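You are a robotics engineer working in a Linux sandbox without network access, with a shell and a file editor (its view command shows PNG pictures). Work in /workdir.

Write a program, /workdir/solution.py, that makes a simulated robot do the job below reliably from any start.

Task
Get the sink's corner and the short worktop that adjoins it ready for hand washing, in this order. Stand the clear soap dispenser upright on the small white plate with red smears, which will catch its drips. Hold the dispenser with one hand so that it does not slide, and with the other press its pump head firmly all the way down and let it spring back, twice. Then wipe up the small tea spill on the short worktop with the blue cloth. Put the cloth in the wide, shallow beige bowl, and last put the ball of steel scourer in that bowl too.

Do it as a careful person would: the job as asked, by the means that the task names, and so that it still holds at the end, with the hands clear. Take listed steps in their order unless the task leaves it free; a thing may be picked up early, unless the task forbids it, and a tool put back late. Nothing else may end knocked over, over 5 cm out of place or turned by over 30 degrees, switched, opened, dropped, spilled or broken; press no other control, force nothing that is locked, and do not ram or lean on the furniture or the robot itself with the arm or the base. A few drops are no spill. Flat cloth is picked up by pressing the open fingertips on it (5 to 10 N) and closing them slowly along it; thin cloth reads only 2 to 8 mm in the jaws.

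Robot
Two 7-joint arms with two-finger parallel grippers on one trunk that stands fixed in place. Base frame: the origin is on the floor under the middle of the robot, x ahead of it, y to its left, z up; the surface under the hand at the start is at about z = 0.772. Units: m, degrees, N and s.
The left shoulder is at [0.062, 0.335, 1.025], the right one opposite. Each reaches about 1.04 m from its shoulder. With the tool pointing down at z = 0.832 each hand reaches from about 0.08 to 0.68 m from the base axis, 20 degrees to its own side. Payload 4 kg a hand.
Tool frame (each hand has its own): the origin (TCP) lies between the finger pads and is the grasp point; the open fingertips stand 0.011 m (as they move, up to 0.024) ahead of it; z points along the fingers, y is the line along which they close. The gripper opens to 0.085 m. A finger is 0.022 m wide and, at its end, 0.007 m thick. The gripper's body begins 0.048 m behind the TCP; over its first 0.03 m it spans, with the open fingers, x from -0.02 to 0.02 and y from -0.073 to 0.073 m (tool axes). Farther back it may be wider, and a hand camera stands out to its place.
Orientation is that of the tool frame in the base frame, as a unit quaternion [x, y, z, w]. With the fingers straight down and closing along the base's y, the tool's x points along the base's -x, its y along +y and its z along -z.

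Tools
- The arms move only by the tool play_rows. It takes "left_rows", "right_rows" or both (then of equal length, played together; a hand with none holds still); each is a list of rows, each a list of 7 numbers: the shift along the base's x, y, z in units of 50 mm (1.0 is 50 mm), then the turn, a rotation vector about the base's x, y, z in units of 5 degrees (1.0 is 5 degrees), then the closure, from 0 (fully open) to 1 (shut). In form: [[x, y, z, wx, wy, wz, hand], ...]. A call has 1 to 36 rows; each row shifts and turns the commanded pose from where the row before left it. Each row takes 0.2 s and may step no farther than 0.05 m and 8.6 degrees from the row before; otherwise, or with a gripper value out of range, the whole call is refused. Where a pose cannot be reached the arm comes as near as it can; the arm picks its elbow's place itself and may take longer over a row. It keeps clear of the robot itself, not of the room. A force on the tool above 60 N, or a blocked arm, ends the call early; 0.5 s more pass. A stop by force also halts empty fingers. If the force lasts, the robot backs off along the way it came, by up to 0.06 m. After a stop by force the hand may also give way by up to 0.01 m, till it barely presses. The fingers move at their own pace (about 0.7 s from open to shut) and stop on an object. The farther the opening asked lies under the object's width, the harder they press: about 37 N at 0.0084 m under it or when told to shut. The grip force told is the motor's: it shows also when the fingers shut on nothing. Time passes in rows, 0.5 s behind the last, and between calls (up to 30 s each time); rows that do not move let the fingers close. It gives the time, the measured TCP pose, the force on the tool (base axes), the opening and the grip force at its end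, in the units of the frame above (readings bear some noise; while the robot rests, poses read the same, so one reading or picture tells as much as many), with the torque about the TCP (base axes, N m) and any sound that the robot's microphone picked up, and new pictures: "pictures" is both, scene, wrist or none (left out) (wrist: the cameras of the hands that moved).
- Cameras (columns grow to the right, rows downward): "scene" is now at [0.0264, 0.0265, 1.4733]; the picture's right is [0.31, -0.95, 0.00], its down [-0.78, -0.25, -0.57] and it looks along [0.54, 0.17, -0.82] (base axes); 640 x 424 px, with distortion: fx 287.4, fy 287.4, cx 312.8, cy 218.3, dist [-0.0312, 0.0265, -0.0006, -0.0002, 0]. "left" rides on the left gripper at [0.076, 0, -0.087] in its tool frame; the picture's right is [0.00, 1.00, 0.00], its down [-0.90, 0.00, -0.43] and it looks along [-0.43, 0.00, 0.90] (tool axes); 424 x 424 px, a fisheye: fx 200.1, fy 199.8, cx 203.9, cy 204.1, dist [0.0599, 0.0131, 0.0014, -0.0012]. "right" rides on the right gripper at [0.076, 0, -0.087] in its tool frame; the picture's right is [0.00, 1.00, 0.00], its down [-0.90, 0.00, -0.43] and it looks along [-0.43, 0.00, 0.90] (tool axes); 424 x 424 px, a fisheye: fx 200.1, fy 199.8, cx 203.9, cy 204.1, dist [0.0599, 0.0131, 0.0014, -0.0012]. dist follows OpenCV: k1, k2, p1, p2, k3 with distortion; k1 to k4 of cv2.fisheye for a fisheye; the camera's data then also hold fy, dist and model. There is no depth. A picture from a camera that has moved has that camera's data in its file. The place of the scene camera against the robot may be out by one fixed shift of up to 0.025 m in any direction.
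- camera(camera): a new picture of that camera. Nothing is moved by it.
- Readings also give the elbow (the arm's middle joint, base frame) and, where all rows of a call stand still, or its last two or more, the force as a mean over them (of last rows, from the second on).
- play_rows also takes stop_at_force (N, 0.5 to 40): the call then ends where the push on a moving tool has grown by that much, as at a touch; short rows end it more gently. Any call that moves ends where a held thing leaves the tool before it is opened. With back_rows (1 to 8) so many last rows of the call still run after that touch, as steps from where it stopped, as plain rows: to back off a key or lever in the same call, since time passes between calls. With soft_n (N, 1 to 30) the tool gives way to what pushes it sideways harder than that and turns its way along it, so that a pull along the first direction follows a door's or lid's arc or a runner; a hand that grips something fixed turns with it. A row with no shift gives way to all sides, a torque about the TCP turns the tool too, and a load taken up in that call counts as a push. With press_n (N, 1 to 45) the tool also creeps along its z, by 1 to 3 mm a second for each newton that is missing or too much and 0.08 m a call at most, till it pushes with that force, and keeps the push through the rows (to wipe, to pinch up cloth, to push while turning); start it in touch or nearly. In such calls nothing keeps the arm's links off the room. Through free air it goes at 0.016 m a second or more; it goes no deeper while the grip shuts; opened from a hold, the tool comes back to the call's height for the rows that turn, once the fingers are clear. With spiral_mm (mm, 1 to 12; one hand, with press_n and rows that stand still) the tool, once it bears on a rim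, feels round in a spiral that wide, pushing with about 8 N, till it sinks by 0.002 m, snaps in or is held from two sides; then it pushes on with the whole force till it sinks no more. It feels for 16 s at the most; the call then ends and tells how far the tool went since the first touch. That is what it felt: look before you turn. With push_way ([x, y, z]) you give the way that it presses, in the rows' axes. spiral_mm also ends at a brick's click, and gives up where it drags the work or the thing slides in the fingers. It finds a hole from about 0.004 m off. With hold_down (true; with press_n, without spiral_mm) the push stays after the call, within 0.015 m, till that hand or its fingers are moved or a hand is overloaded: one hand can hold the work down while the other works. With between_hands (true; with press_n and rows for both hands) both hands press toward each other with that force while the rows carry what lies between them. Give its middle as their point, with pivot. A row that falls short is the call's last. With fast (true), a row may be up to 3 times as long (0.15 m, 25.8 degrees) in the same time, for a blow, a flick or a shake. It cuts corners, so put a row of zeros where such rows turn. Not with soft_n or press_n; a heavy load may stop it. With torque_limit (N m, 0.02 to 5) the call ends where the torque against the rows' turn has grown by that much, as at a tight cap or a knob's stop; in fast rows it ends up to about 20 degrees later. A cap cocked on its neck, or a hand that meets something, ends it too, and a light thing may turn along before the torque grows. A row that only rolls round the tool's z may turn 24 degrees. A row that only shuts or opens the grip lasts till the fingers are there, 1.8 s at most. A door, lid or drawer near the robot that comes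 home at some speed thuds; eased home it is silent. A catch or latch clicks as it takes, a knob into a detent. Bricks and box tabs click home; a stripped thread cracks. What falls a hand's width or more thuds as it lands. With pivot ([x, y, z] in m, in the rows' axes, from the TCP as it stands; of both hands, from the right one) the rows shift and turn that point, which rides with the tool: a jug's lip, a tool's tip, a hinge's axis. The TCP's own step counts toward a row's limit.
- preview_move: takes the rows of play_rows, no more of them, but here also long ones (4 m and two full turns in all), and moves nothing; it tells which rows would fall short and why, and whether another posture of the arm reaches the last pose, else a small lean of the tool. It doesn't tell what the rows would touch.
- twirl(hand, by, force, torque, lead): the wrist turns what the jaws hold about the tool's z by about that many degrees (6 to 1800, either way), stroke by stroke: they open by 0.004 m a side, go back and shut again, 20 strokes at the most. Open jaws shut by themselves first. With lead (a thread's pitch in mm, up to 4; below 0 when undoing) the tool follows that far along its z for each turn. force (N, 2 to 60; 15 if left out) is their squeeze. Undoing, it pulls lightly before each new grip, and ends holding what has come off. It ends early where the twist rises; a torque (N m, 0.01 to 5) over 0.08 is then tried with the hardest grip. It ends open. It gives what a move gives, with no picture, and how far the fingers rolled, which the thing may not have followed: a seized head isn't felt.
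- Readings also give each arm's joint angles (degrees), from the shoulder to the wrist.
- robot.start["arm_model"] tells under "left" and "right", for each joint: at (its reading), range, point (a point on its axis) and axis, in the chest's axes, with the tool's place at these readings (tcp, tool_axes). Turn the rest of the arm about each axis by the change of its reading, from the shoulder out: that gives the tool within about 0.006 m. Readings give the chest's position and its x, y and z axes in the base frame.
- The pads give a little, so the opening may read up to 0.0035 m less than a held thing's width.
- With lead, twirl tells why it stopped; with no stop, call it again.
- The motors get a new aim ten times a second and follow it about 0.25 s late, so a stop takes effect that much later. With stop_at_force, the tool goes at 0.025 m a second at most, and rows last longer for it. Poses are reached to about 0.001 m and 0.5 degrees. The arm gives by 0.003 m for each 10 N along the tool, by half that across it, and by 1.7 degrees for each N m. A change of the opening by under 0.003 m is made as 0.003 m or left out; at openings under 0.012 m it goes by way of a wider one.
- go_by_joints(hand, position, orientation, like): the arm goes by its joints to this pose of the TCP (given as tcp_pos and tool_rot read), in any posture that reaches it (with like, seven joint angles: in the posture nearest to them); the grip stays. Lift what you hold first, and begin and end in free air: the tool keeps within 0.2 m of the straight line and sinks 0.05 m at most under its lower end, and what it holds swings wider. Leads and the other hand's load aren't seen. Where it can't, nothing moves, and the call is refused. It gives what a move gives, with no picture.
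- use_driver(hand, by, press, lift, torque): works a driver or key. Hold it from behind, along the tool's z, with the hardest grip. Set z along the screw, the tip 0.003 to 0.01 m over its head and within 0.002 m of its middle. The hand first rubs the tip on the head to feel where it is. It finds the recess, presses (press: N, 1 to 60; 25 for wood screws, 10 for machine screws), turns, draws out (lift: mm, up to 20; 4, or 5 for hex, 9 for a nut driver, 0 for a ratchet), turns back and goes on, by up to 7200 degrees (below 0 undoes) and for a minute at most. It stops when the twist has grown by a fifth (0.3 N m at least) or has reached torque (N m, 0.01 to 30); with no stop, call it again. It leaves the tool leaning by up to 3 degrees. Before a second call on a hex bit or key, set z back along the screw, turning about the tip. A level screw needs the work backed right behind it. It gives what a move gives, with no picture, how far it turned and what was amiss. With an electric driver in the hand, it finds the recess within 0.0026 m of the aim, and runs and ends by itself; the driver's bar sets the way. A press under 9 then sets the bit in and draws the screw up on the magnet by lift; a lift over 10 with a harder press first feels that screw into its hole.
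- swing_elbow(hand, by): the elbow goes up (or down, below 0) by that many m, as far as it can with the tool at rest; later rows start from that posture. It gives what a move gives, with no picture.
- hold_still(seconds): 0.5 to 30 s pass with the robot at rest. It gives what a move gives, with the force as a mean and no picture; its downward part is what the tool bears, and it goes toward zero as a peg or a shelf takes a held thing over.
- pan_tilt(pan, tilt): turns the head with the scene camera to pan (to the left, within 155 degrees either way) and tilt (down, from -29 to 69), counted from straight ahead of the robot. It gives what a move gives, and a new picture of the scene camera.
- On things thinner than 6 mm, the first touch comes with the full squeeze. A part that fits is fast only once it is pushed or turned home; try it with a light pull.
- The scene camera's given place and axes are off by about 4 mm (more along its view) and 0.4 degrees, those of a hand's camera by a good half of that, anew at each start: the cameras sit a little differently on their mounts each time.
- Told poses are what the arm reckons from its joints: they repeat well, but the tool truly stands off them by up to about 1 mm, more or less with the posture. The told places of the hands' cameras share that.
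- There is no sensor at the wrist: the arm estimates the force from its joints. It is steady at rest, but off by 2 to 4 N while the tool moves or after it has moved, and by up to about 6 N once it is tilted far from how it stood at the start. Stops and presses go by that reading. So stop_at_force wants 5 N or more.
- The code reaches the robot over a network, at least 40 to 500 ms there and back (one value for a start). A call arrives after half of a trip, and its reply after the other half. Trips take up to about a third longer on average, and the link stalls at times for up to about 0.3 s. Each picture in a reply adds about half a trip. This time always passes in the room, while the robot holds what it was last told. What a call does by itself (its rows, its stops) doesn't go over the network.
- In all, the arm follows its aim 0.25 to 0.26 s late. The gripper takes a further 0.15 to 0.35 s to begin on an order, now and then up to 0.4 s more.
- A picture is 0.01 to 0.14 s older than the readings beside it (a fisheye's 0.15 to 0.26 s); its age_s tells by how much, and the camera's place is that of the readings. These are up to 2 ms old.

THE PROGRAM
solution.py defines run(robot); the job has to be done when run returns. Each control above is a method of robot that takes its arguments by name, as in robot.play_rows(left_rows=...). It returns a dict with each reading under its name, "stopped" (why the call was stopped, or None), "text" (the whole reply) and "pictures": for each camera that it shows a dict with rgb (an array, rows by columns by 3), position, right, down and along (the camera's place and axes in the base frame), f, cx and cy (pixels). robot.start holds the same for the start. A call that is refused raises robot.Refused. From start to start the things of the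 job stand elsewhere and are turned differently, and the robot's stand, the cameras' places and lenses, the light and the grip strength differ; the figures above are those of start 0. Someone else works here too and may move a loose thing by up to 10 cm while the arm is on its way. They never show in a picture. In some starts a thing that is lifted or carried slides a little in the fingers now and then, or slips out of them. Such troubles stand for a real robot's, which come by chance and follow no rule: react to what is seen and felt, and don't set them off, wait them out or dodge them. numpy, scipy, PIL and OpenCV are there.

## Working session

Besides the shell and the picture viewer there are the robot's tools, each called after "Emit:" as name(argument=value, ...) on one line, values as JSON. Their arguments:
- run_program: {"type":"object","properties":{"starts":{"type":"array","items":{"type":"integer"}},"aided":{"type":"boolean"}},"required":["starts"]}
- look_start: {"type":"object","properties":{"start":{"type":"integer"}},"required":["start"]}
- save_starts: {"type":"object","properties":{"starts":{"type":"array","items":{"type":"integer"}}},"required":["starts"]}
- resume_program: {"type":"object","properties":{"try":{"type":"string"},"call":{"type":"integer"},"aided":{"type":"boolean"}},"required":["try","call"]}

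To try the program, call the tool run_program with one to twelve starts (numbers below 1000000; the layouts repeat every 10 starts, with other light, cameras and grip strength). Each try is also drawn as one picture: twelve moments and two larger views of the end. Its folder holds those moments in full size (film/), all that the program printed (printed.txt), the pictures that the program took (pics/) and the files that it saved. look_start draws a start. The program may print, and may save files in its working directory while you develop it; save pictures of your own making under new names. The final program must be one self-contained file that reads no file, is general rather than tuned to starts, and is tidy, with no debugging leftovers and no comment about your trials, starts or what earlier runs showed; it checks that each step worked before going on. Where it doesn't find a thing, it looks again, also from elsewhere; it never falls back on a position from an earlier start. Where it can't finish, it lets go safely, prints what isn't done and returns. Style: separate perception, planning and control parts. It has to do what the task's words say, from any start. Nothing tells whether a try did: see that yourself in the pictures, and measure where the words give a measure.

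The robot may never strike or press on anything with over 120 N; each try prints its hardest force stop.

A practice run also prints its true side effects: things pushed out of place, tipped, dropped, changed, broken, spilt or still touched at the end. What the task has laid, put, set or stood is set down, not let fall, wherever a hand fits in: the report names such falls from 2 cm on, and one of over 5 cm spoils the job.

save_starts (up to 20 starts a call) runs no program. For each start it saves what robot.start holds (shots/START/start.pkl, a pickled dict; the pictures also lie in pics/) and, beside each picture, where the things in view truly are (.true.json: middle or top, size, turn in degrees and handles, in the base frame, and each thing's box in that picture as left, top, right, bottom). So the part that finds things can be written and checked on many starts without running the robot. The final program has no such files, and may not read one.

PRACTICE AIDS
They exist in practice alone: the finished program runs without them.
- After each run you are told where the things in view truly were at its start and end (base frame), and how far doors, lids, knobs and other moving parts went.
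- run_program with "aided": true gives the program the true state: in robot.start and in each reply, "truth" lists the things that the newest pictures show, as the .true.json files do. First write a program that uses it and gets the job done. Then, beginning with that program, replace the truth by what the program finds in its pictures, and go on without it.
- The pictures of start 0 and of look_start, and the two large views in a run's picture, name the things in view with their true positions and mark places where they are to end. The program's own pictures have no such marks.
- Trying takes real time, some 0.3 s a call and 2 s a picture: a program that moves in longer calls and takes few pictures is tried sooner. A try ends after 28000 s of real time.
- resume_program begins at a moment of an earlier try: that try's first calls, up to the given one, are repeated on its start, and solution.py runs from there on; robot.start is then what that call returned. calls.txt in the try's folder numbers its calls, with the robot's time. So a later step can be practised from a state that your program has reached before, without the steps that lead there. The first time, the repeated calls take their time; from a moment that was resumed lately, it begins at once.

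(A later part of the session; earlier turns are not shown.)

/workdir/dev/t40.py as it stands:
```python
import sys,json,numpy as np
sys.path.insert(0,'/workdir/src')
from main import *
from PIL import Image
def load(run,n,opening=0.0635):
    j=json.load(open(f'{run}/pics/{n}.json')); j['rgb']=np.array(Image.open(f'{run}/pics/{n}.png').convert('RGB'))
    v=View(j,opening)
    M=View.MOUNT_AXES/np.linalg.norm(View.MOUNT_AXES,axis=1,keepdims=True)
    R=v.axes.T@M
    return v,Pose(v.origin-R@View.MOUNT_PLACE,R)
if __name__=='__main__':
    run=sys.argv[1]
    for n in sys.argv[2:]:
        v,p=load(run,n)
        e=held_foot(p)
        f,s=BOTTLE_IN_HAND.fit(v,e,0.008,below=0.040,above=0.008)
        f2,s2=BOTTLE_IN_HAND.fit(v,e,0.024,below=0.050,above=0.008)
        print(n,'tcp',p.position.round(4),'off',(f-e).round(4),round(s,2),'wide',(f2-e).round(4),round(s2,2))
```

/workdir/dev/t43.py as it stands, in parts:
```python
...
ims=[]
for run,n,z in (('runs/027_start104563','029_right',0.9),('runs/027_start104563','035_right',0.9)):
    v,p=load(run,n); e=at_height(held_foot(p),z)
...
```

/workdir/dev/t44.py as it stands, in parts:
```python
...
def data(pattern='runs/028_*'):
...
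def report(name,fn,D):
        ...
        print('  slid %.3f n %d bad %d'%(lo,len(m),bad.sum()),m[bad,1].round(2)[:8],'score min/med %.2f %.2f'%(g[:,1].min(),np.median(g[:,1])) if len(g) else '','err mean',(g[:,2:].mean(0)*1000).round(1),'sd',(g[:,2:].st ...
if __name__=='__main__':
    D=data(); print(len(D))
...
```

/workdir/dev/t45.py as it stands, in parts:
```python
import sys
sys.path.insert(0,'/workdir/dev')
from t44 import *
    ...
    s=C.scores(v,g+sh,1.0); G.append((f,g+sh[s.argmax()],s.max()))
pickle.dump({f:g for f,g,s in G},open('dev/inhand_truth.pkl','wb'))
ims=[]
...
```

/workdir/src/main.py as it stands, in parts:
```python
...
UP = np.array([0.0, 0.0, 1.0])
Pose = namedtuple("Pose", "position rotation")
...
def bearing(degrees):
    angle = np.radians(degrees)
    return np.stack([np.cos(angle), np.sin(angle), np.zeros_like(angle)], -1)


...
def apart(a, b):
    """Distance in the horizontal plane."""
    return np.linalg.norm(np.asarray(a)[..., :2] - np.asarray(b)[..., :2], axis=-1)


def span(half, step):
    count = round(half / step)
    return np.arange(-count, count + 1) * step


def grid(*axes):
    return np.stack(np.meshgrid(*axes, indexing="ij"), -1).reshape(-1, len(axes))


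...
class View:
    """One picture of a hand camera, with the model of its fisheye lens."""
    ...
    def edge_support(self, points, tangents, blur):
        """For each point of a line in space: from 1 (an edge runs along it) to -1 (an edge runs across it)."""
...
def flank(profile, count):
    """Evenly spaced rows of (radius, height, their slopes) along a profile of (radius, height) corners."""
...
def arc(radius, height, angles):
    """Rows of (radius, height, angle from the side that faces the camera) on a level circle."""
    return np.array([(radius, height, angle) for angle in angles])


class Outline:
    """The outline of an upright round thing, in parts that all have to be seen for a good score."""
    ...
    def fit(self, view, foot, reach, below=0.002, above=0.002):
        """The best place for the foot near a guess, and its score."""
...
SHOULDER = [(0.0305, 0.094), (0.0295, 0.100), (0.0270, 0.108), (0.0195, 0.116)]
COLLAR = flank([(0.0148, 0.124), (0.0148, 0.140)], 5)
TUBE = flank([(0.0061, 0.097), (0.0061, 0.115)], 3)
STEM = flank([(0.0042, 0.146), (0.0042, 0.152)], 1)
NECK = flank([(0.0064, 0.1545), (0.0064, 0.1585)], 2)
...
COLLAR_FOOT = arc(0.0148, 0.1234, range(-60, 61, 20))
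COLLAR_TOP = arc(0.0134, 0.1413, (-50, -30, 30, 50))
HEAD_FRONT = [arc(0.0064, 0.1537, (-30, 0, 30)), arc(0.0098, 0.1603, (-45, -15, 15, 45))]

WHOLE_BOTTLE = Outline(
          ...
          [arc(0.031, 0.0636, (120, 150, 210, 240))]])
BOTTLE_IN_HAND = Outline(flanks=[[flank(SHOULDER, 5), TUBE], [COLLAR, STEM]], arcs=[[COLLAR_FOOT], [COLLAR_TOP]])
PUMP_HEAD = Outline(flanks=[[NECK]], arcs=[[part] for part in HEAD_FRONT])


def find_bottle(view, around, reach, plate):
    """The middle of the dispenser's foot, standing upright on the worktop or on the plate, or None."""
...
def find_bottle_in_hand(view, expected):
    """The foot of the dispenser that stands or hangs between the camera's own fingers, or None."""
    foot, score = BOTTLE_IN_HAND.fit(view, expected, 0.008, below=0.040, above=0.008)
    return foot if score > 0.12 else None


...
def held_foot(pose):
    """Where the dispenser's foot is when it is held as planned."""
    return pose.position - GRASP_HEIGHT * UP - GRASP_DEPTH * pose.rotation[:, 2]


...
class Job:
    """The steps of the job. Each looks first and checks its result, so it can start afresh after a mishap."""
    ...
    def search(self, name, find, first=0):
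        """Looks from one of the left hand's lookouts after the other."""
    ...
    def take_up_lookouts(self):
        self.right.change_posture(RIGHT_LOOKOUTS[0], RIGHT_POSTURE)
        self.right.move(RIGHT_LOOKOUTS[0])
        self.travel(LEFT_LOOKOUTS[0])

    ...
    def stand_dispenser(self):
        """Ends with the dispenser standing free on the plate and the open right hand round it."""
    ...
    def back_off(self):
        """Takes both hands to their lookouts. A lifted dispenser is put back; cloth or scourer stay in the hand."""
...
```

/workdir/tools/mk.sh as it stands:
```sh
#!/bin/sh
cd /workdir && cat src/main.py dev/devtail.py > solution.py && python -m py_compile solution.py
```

View /workdir/view/s.png

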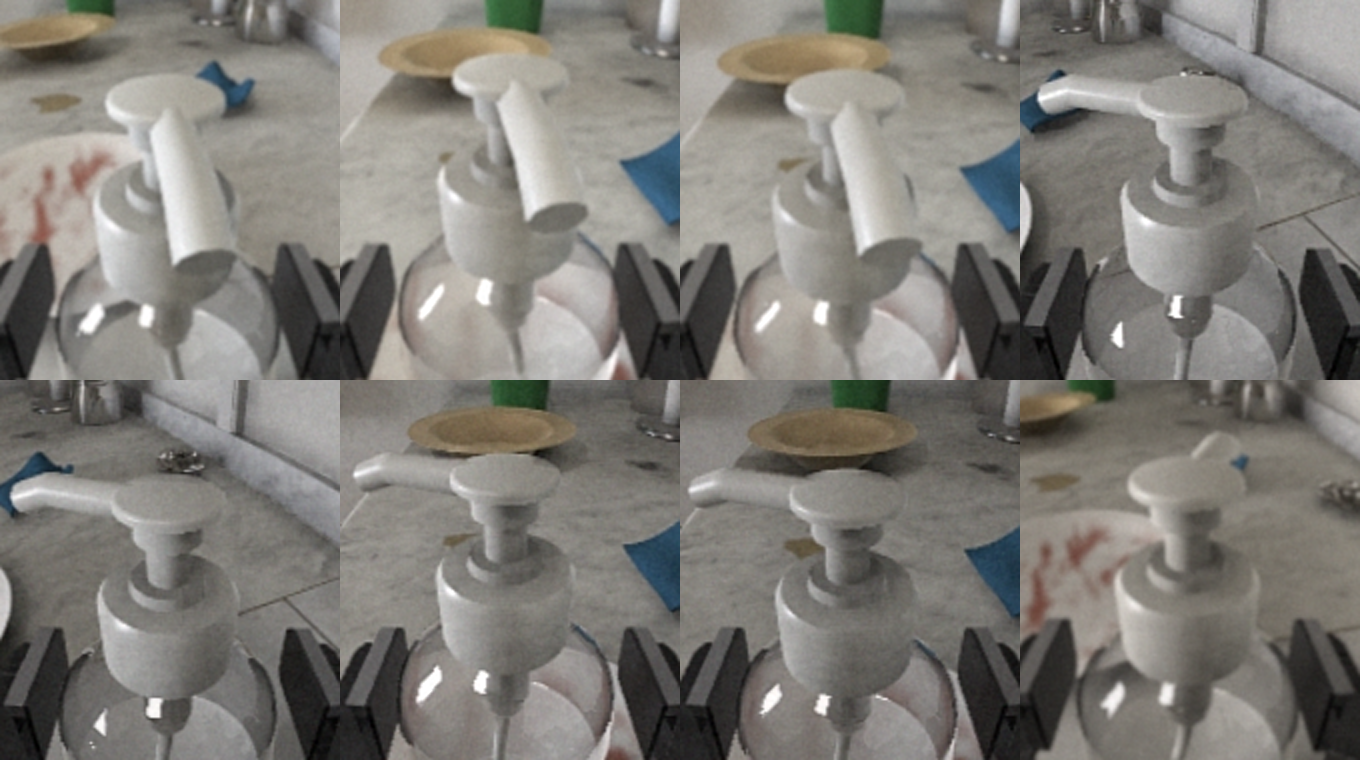

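```bash
cd /workdir && cat > dev/t46.py <<'E'
import sys
sys.path.insert(0,'/workdir/dev')
from t44 import *
D=data(); T=pickle.load(open('dev/inhand_truth.pkl','rb'))
def support(P,sel):
    out=[]
    for f,v,e,foot in D:
        if not sel(e[2]-foot[2]): continue
        g=T[f]; d=v.origin-g; facing=np.degrees(np.arctan2(d[1],d[0])); s=0
        for side in (-1,1):
            pts=g+bearing(facing+side*P[:,2])*P[:,:1]+UP*P[:,1:2]
            s=s+v.edge_support(pts,bearing(facing+side*P[:,2]+90),1.0)/2
        out.append(s)
    return np.mean(out,0)
angles=np.arange(0,181,15)
for name,r,z,use in (('head top',0.0105,0.1617,(120,180)),('head side',0.0108,0.161,(60,105)),('head front',0.0098,0.1603,(0,60)),('neck foot',0.0064,0.1537,(0,60)),
                 ('ring foot',0.0078,0.142,(0,75)),('ring top',0.0075,0.1445,(0,75)),('collar top front',0.0134,0.1413,(15,60)),('collar top far',0.014,0.1405,(90,135)),('collar foot',0.0148,0.1234,(0,60)),('soap',0.031,0.0636,(120,165))):
    A=angles[(angles>=use[0])&(angles<=use[1])]
    rz=grid(r+span(0.0016,0.0002),z+span(0.002,0.0002))
    P=np.array([(a,b,c) for a,b in rz for c in A])
    S=[support(P,sel).reshape(len(rz),-1).mean(1) for sel in (lambda s:s<0.005,lambda s:0.005<=s<0.03,lambda s:s>=0.03)]
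    i=(S[0]+S[1]+2*S[2]).argmax(); P=np.array([(*rz[i],c) for c in angles])
    print(name,rz[i].round(4)); 
    for sel in (lambda s:s<0.005,lambda s:s>=0.03): print('   ',' '.join('%5.2f'%x for x in support(P,sel)))
E
python dev/t46.py
```

```text
head top [0.0089 0.1629]
     0.08  0.14  0.18  0.22  0.27  0.19 -0.30  0.09  0.20  0.25  0.40  0.36  0.45
     0.03  0.06  0.08  0.12  0.11  0.01  0.13  0.33  0.39  0.42  0.44  0.38  0.39
head side [0.0094 0.1622]
     0.23  0.31  0.36  0.47  0.44  0.37 -0.26  0.05  0.34  0.37  0.30  0.16  0.22
     0.18  0.17  0.20  0.30  0.28  0.11  0.17  0.30  0.33  0.35  0.36  0.31  0.29
head front [0.0098 0.1603]
     0.63  0.56  0.63  0.62  0.49  0.09  0.13  0.38  0.37  0.30  0.31  0.09  0.04
     0.27  0.15  0.18  0.41  0.35  0.34  0.14 -0.13  0.04  0.03  0.03  0.01  0.01
neck foot [0.0062 0.1537]
     0.47  0.51  0.53  0.49  0.43  0.20  0.19  0.35  0.49  0.35  0.44  0.33  0.24
    -0.24 -0.06  0.06  0.31  0.44  0.43  0.31  0.01 -0.07  0.04  0.10  0.20  0.20
ring foot [0.0078 0.1416]
     0.35  0.32  0.40  0.58  0.50  0.37 -0.16 -0.21 -0.10 -0.16 -0.13 -0.04 -0.12
     0.22  0.22  0.31  0.42  0.46  0.44  0.35 -0.19 -0.15 -0.19 -0.29 -0.31 -0.48
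ring top [0.0071 0.1443]
     0.07  0.16  0.17  0.44  0.36 -0.10  0.20  0.43  0.45  0.11 -0.14 -0.25 -0.36
     0.08  0.22  0.32  0.40  0.39  0.30  0.21  0.24  0.23 -0.23 -0.22 -0.29 -0.45
collar top front [0.0134 0.1413]
     0.20  0.34  0.35  0.40  0.34 -0.29  0.43  0.47  0.46  0.19  0.03  0.04 -0.07
     0.10  0.19  0.34  0.41  0.41  0.50  0.36  0.25  0.31  0.36  0.43 -0.22 -0.38
collar top far [0.014  0.1411]
     0.11  0.24  0.23  0.28  0.02 -0.27  0.44  0.46  0.46  0.34  0.00  0.00 -0.08
     0.02  0.08  0.15  0.21  0.22  0.44  0.37  0.24  0.29  0.38  0.44 -0.21 -0.37
collar foot [0.0148 0.1232]
     0.52  0.26  0.44  0.46  0.36  0.41  0.25 -0.02  0.00 -0.03 -0.04 -0.05 -0.05
     0.31  0.23  0.51  0.53  0.57  0.56  0.38  0.03 -0.01 -0.15  0.02  0.10  0.09
soap [0.0326 0.0628]
     0.00  0.00  0.00  0.00  0.00  0.00  0.06  0.06  0.21  0.31  0.30  0.02 -0.31
     0.00  0.00  0.00  0.00  0.00  0.00  0.00  0.00  0.00  0.15  0.37 -0.40  0.02
```

```bash
cd /workdir && cat > dev/t47.py <<'E'
import sys
sys.path.insert(0,'/workdir/dev')
from t44 import *
import t40
def both(*a): return a+tuple(-x for x in a)
FOOT=arc(0.0148,0.1233,range(-75,76,25))
TOP=arc(0.0134,0.1413,both(35,55,95,120))
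RING=arc(0.0078,0.1416,range(-60,61,30))
CAPF=arc(0.0098,0.1603,both(15,45,60)); CAPB=arc(0.009,0.1628,range(120,241,30))
M={'E':Outline(flanks=[[COLLAR,STEM]],arcs=[[FOOT],[TOP,RING],[CAPF,CAPB]]),
   'F':Outline(flanks=[[flank(SHOULDER,5),TUBE,COLLAR,STEM]],arcs=[[FOOT],[TOP,RING],[CAPF,CAPB]]),
   'G':Outline(flanks=[[flank(SHOULDER,3),COLLAR,STEM]],arcs=[[COLLAR_FOOT],[COLLAR_TOP,RING],[HEAD_FRONT[1],CAPB]]),
   }
if __name__=='__main__':
    D=data(); T=pickle.load(open('dev/inhand_truth.pkl','rb'))
    D=[(f,v,e,T[f]) for f,v,e,foot in D]
    for k,m in M.items():
        report(k,lambda v,e:m.fit(v,e,0.008,below=0.046,above=0.008),D)
        for run,n in (('104563','029'),('104563','035'),('104563','067'),('548907','023')):
            v,p=t40.load('runs/027_start'+run,n+'_right'); e=held_foot(p); g,s=m.fit(v,e,0.008,0.046,0.008); print('    real',(g-e).round(4),round(s,2),end='')
        print()
E
python dev/t47.py
```

```text
== E
  slid -1.000 n 80 bad 0 [] score min/med 0.32 0.48 err mean [ 0.   0.1 -0. ] sd [0.2 0.4 0.2]
  slid 0.005 n 39 bad 0 [] score min/med 0.31 0.42 err mean [ 0.   0.2 -0.1] sd [0.3 0.5 0.2]
  slid 0.022 n 16 bad 0 [] score min/med 0.29 0.39 err mean [ 0. -0. -0.] sd [0.3 0.5 0.4]
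  slid 0.030 n 31 bad 0 [] score min/med 0.21 0.37 err mean [-0.  -0.1  0.1] sd [0.2 0.6 0.5]
  slid 0.039 n 18 bad 0 [] score min/med 0.24 0.35 err mean [-0.2  0.1  0.2] sd [0.3 0.8 0.8]
    real [ 0.0015 -0.0045 -0.0354] 0.35    real [ 0.0015 -0.0075 -0.0244] 0.39    real [ 0.0015  0.005  -0.0266] 0.43    real [-0.0005 -0.001  -0.0272] 0.4
== F
  slid -1.000 n 80 bad 0 [] score min/med 0.30 0.44 err mean [0.  0.1 0. ] sd [0.2 0.4 0.2]
  slid 0.005 n 39 bad 0 [] score min/med 0.27 0.39 err mean [ 0.1  0.1 -0. ] sd [0.2 0.5 0.2]
  slid 0.022 n 16 bad 0 [] score min/med 0.25 0.33 err mean [ 0.1 -0.1  0. ] sd [0.2 0.6 0.4]
  slid 0.030 n 31 bad 0 [] score min/med 0.21 0.30 err mean [ 0.  0. -0.] sd [0.2 0.5 0.5]
  slid 0.039 n 18 bad 0 [] score min/med 0.20 0.33 err mean [-0.1 -0.   0.2] sd [0.3 0.7 0.8]
    real [ 0.001 -0.005 -0.035] 0.25    real [ 0.002  -0.0075 -0.0244] 0.32    real [ 0.0015  0.0045 -0.0264] 0.36    real [-0.0005 -0.001  -0.0272] 0.33
== G
  slid -1.000 n 80 bad 0 [] score min/med 0.30 0.42 err mean [-0.   0.1 -0. ] sd [0.2 0.3 0.2]
  slid 0.005 n 39 bad 0 [] score min/med 0.28 0.37 err mean [ 0.   0.1 -0.1] sd [0.3 0.5 0.2]
  slid 0.022 n 16 bad 0 [] score min/med 0.23 0.32 err mean [ 0.1 -0.1  0. ] sd [0.2 0.6 0.4]
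  slid 0.030 n 31 bad 0 [] score min/med 0.20 0.31 err mean [0. 0. 0.] sd [0.2 0.6 0.5]
  slid 0.039 n 18 bad 0 [] score min/med 0.24 0.34 err mean [-0.1  0.   0.2] sd [0.3 0.7 0.8]
    real [ 0.0015 -0.0045 -0.0354] 0.29    real [ 0.0015 -0.0075 -0.0244] 0.34    real [ 0.0015  0.005  -0.0266] 0.38    real [-0.0005 -0.001  -0.0272] 0.32
```

```bash
cd /workdir && cat > dev/t48.py <<'E'
import sys,re
sys.path.insert(0,'/workdir/dev')
from t47 import *
M['old']=BOTTLE_IN_HAND
rng=np.random.default_rng(0)
R={k:dict(right=[],left=[],neg=[],over=[]) for k in M}
runs=sorted(glob.glob('runs/012_*')+glob.glob('runs/018_*')+glob.glob('runs/025_*')+glob.glob('runs/026_*'))
for run in runs:
    L=open(run+'/log.txt').read().splitlines(); pic=None; foot=None; items=[]; lefts=[]
    for i,l in enumerate(L):
        m=re.search(r' pic (\d+) (\w+)',l)
        if m: pic=(int(m.group(1)),m.group(2))
        m=re.search(r'find_bottle_in_hand \[\s*([-\d.]+)\s+([-\d.]+)\s+([-\d.]+)',l)
        if m and pic[1]=='right': foot=np.array([float(x) for x in m.groups()]); items.append((pic[0],foot))
        if ' nozzle ' in l and pic[1]=='left' and foot is not None: lefts.append((pic[0],foot))
    def get(n,cam,gain=None):
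        r=pickle.load(open(f'{run}/rep_{n:03d}.pkl','rb')); p=dict(r['pictures'][cam])
        if gain: p['rgb']=np.clip(p['rgb']*gain,0,255).astype(np.uint8)
        return View(p,r[cam+'_width']),held_foot(Pose(np.array(r['right_tcp_pos']),Rotation.from_quat(r['right_tool_rot']).as_matrix()))
    slid=[it for it in items if get(it[0],'right')[1][2]-it[1][2]>0.012]
    for kind,cam,sel,gain in (('right','right',[items[i] for i in rng.choice(len(items),2,replace=False)]+slid,None),('over','right',items[-1:],1.5),('left','left',lefts[:1],None)):
        for n,foot in sel:
            v,e=get(n,cam,gain)
            for k,m in M.items():
                g,s=m.fit(v,e,0.008,0.046,0.008); R[k][kind].append((s,*(g-foot)))
    v,e=get(2,'right')
    for k,m in M.items(): R[k]['neg'].append(m.fit(v,e,0.008,0.046,0.008)[1])
for k in M:
    print('==',k,'neg',np.percentile(R[k]['neg'],[50,90,100]).round(2))
    for kind in ('right','over','left'):
        a=np.array(R[k][kind]); bad=np.linalg.norm(a[:,1:],axis=1)>(0.012 if kind=='left' else 0.004)
        print('  ',kind,len(a),'bad',bad.sum(),a[bad,0].round(2),'score',np.percentile(a[~bad,0],[0,10,50]).round(2),'mean',(a[~bad,1:].mean(0)*1e3).round(1),'sd',(a[~bad,1:].std(0)*1e3).round(1))
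E
time python dev/t48.py
```

```text
Traceback (most recent call last):
  File "/workdir/dev/t48.py", line 21, in <module>
    for kind,cam,sel,gain in (('right','right',[items[i] for i in rng.choice(len(items),2,replace=False)]+slid,None),('over','right',items[-1:],1.5),('left','left',lefts[:1],None)):
                                                                  ~~~~~~~~~~^^^^^^^^^^^^^^^^^^^^^^^^^^^^
  File "numpy/random/_generator.pyx", line 864, in numpy.random._generator.Generator.choice
ValueError: a must be a positive integer unless no samples are taken

real	0m2.787s
user	0m2.754s
sys	0m0.113s
```

```bash
cd /workdir && sed -i 's/^    def get(n,cam,gain=None):/    if len(items)<2: continue\n    def get(n,cam,gain=None):/' dev/t48.py && time python dev/t48.py
```

```text
== E neg [0.07 0.09 0.11]
   right 86 bad 0 [] score [0.32 0.4  0.5 ] mean [0. 0. 0.] sd [0.3 0.7 0.3]
   over 41 bad 0 [] score [0.38 0.4  0.49] mean [-0.  -0.   0.1] sd [0.1 0.4 0.2]
   left 41 bad 3 [0.32 0.41 0.4 ] score [0.28 0.32 0.4 ] mean [ 0.3 -0.9 -2.2] sd [2.6 3.1 4.1]
== F neg [0.07 0.09 0.09]
   right 86 bad 0 [] score [0.28 0.36 0.45] mean [-0.  0.  0.] sd [0.2 0.6 0.3]
   over 41 bad 0 [] score [0.35 0.38 0.45] mean [-0.  0.  0.] sd [0.2 0.4 0.2]
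   left 41 bad 2 [0.27 0.34] score [0.33 0.35 0.42] mean [ 0.1 -0.1 -1.7] sd [3.  2.7 4.1]
== G neg [0.08 0.1  0.1 ]
   right 86 bad 0 [] score [0.29 0.35 0.44] mean [-0.   0.1 -0. ] sd [0.3 0.7 0.4]
   over 41 bad 0 [] score [0.34 0.38 0.44] mean [-0.1  0.   0. ] sd [0.2 0.4 0.2]
   left 41 bad 0 [] score [0.24 0.31 0.4 ] mean [ 0.4 -0.7 -2.3] sd [2.9 3.2 3.4]
== old neg [0.05 0.07 0.09]
   right 86 bad 0 [] score [0.2  0.34 0.43] mean [-0. -0. -0.] sd [0.1 0.2 0.1]
   over 41 bad 0 [] score [0.31 0.34 0.41] mean [-0.  -0.2  0.1] sd [0.1 0.5 0.3]
   left 41 bad 8 [0.26 0.37 0.42 0.46 0.35 0.26 0.37 0.3 ] score [0.26 0.28 0.39] mean [ 0.7 -1.  -2. ] sd [2.5 3.4 4.9]
real	0m43.810s
user	0m41.761s
sys	0m1.710s
```

```bash
cd /workdir && python - <<'E'
s=open('src/main.py').read()
def rep(a,b):
    global s
    assert s.count(a)==1,a
    s=s.replace(a,b)
rep('''HEAD_FRONT = [arc(0.0064, 0.1537, (-30, 0, 30)), arc(0.0098, 0.1603, (-45, -15, 15, 45))]
''','''COLLAR_RING = arc(0.0078, 0.1416, range(-60, 61, 30))
NECK_FOOT = arc(0.0064, 0.1537, (-30, 0, 30))
HEAD_FRONT = arc(0.0098, 0.1603, (-45, -15, 15, 45))
HEAD_BACK = arc(0.009, 0.1628, range(120, 241, 30))
''')
rep('''BOTTLE_IN_HAND = Outline(flanks=[[flank(SHOULDER, 5), TUBE], [COLLAR, STEM]], arcs=[[COLLAR_FOOT], [COLLAR_TOP]])
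PUMP_HEAD = Outline(flanks=[[NECK]], arcs=[[part] for part in HEAD_FRONT])
''','''BOTTLE_IN_HAND = Outline(
    flanks=[[flank(SHOULDER, 3), COLLAR, STEM]],
    arcs=[[COLLAR_FOOT], [COLLAR_TOP, COLLAR_RING], [HEAD_FRONT, HEAD_BACK]])
PUMP_HEAD = Outline(flanks=[[NECK]], arcs=[[NECK_FOOT], [HEAD_FRONT]])
''')
rep('''below=0.040, above=0.008)
    return foot if score > 0.12 else None''','''below=0.046, above=0.008)
    return foot if score > 0.15 else None''')
open('src/main.py','w').write(s)
E
cat dev/dropper.py; echo -------; cat dev/prelude.py | head -80
```

```text
# ===== development: let the cloth and the scourer fall on the way =====
_job_run = run
def run(robot):
    rng = np.random.default_rng(int(np.asarray(robot.start['pictures']['scene']['rgb']).sum()) % 100000)
    state = dict(phase=None, w=0.08)
    plan = {'wipe': int(rng.integers(0, 6)), 'cloth': 0, 'scourer': 0}
    for name, phase in (('wipe_spill', 'wipe'), ('put_cloth_in_bowl', 'cloth'), ('put_scourer_in_bowl', 'scourer')):
        def wrapm(f, phase):
            def w(s): state['phase'] = phase; return f(s)
            return w
        setattr(Job, name, wrapm(getattr(Job, name), phase))
    class Dropper:
        start = robot.start; Refused = robot.Refused
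        def __getattr__(s, n): return getattr(robot, n)
        def play_rows(s, **kw):
            rows = kw.get('left_rows'); ph = state['phase']
            if rows and ph in plan and rows[0][6] == 1 and 0.001 < state['w'] < 0.07 and len(rows) >= 4 and 'press_n' not in kw and abs(rows[0][0]) + abs(rows[0][1]) > 0.3:
                plan[ph] -= 1
                if plan[ph] < 0:
                    del plan[ph]; k = int(rng.integers(1, len(rows) - 1))
                    r = robot.play_rows(left_rows=rows[:k] + [[0] * 6 + [1]], pictures='none'); print('drop', ph, r['left_tcp_pos'])
                    robot.play_rows(left_rows=[[0] * 6 + [0.1 if ph == 'scourer' else 0.5]] * 5, pictures='none')
                    r = robot.play_rows(left_rows=[[0] * 6 + [1]], pictures='none'); state['w'] = r['left_width']
                    return dict(r, stopped='the held thing left the tool')
            r = robot.play_rows(**kw); state['w'] = r['left_width']
            return r
    _job_run(Dropper())
-------


# ===== development: really move things by 10 cm first, and give stale sightings =====
_job_run = run
def run(robot):
    g = globals()
    rng = np.random.default_rng(int(np.asarray(robot.start['pictures']['scene']['rgb']).sum()) % 100000)
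    job = Job(robot); job.take_up_lookouts(); job.look_at_dishes()
    spill = job.search('spill', lambda v: find_spill(v, job.plate)).mean(0)
    cloth = job.search('cloth', job.locate_cloth).mean(0)
    scour = job.search('scourer', job.locate_scourer, first=1); job.travel(LEFT_LOOKOUTS[0])
    room = job.plate - np.array([0.447, -0.08])
    def target(p, ok):
        for d in (0.10, 0.08, 0.06, 0.04):
            for _ in range(60):
                q = p[:2] + d * bearing(rng.uniform(0, 360))[:2]
                if ok(q): return q
        return p[:2]
    job.reach_round_bottle(); b0 = job.bottle.copy(); job.grip_bottle()
    b1 = target(b0, lambda q: 0.30 < q[0] - room[0] < 0.78 and q[1] - room[1] > (-0.385 if q[0] - room[0] > 0.66 else -0.325) and apart(q, job.plate) > 0.14 and apart(q - room, (0.735, -0.28)) > 0.10 and apart(q - room, (0.78, -0.39)) > 0.09)
    print('bottle', b0[:2].round(3), '->', b1.round(3))
    job.swing(b0 + 0.005 * UP, job.heading); job.bottle = at_height(b1, WORKTOP)
    job.swing(job.bottle + 0.005 * UP, job.reachable_heading(job.bottle, [])); job.set_bottle_down(WORKTOP); job.back_off()
    s1 = target(scour, lambda q: q[0] - room[0] < 0.79 and apart(q, cloth) > 0.11 and apart(q - room, (0.74, 0.39)) > 0.11 and apart(q, job.plate) > 0.14 and apart(q, b1) > 0.12 and apart(q - room, (0.735, -0.28)) > 0.10)
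    print('scourer', scour.round(3), '->', s1.round(3))
    job.take_scourer(); f = down_frame(max(easy_yaw(s1) - 12, 0), np.clip(150 * (s1[0] - 0.55), 0, 22))
    f = raised(Pose(at_height(s1, 0.93), f), 1.0).rotation; p = at_height(s1, WORKTOP + 0.027) - 0.013 * at_height(f[:, 2], 0)
    job.left.move(Pose(p - 0.07 * f[:, 2], f)); job.left.move(Pose(p, f), step=0.01); job.left.grip(0.0); job.left.move(Pose(p - 0.09 * f[:, 2], f)); job.back_off()
    c1 = target(cloth, lambda q: q[0] - room[0] < 0.76 and apart(q, s1) > 0.11 and apart(q, job.plate) > 0.17 and apart(q, job.bowl) > 0.19 and apart(q, spill) > 0.11 and apart(q - room, (0.74, 0.39)) > 0.14)
    print('cloth', cloth.round(3), '->', c1.round(3))
    job.take_cloth(); f = down_frame(easy_yaw(c1) + rng.uniform(-10, 40), np.clip(150 * (c1[0] - 0.6), 0, 22))
    job.left.move(Pose(at_height(c1, job.CLOTH_CARRY), f)); job.left.move(Pose(at_height(c1, WORKTOP + 0.034), f), step=0.012); job.left.grip(0.4); job.left.shift(0.06 * UP); job.back_off()
    stale = {}
    def make(name, offset):
        f = g[name]; stale[name] = int(rng.integers(0, 4))
        def w(*a, **k):
            o = f(*a, **k)
            if o is not None and stale[name] > 0 and not (name == 'find_scourer' and a[2] != WORKTOP):
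                stale[name] -= 1; o = o.copy(); o[..., :2] += offset
            return o
        g[name] = w
    make('find_bottle', b0[:2] - b1); make('find_cloth', cloth - c1); make('find_scourer', scour - s1)
    make('find_plate', 0.1 * bearing(rng.uniform(-10, 100))[:2]); make('find_bowl', 0.1 * bearing(rng.uniform(-90, 90))[:2]); stale['find_plate'] = min(stale['find_plate'], 2)
    print('stale', stale)
    class Later:
        start = robot.hold_still(seconds=0.5); Refused = robot.Refused
        def __getattr__(s, n): return getattr(robot, n)
    _job_run(Later())
```

```bash
cd /workdir && cat > dev/slipper.py <<'E'


# ===== development: let the dispenser sink in the fingers somewhere on the way =====
def run(robot):
    rng = np.random.default_rng(int(np.asarray(robot.start['pictures']['scene']['rgb']).sum()) % 100000)
    state = dict(gap=float(rng.uniform(0.065, 0.145)), last=robot.start, armed=True)
    class Slipper:
        start = robot.start; Refused = robot.Refused
        def __getattr__(s, n): return getattr(robot, n)
        def play_rows(s, **kw):
            rows = kw.get('right_rows'); p = np.array(state['last']['right_tcp_pos'])
            if rows and state['armed'] and rows[0][6] == 1 and p[2] > 0.985 and 'stop_at_force' not in kw:
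                path = p + 0.05 * np.cumsum(np.array(rows)[:, :3], 0)
                inside = np.nonzero(apart(path, job.plate) < state['gap'])[0]
                if len(inside):
                    k = inside[0] + 1; state['armed'] = False
                    r = robot.play_rows(right_rows=rows[:k] + [[0] * 6 + [1]], pictures='none'); print('slip at gap', apart(r['right_tcp_pos'], job.plate).round(3))
                    robot.play_rows(right_rows=[[0] * 6 + [0.21]], pictures='none')
                    r = robot.play_rows(right_rows=[[0] * 6 + [1]], pictures='none')
                    kw['right_rows'] = rows[k:] or [[0] * 6 + [1]]
            r = state['last'] = robot.play_rows(**kw)
            return r
    job = Job(Slipper())
    job.take_up_lookouts()
    job.presses = 2
    for _ in range(4):
        try:
            job.stand_dispenser(); print('stood'); break
        except Mishap as m:
            print(m); job.back_off()
    job.back_off()
E
cat src/main.py dev/slipper.py dev/devtail.py > solution.py
```

```text
(no output)
```

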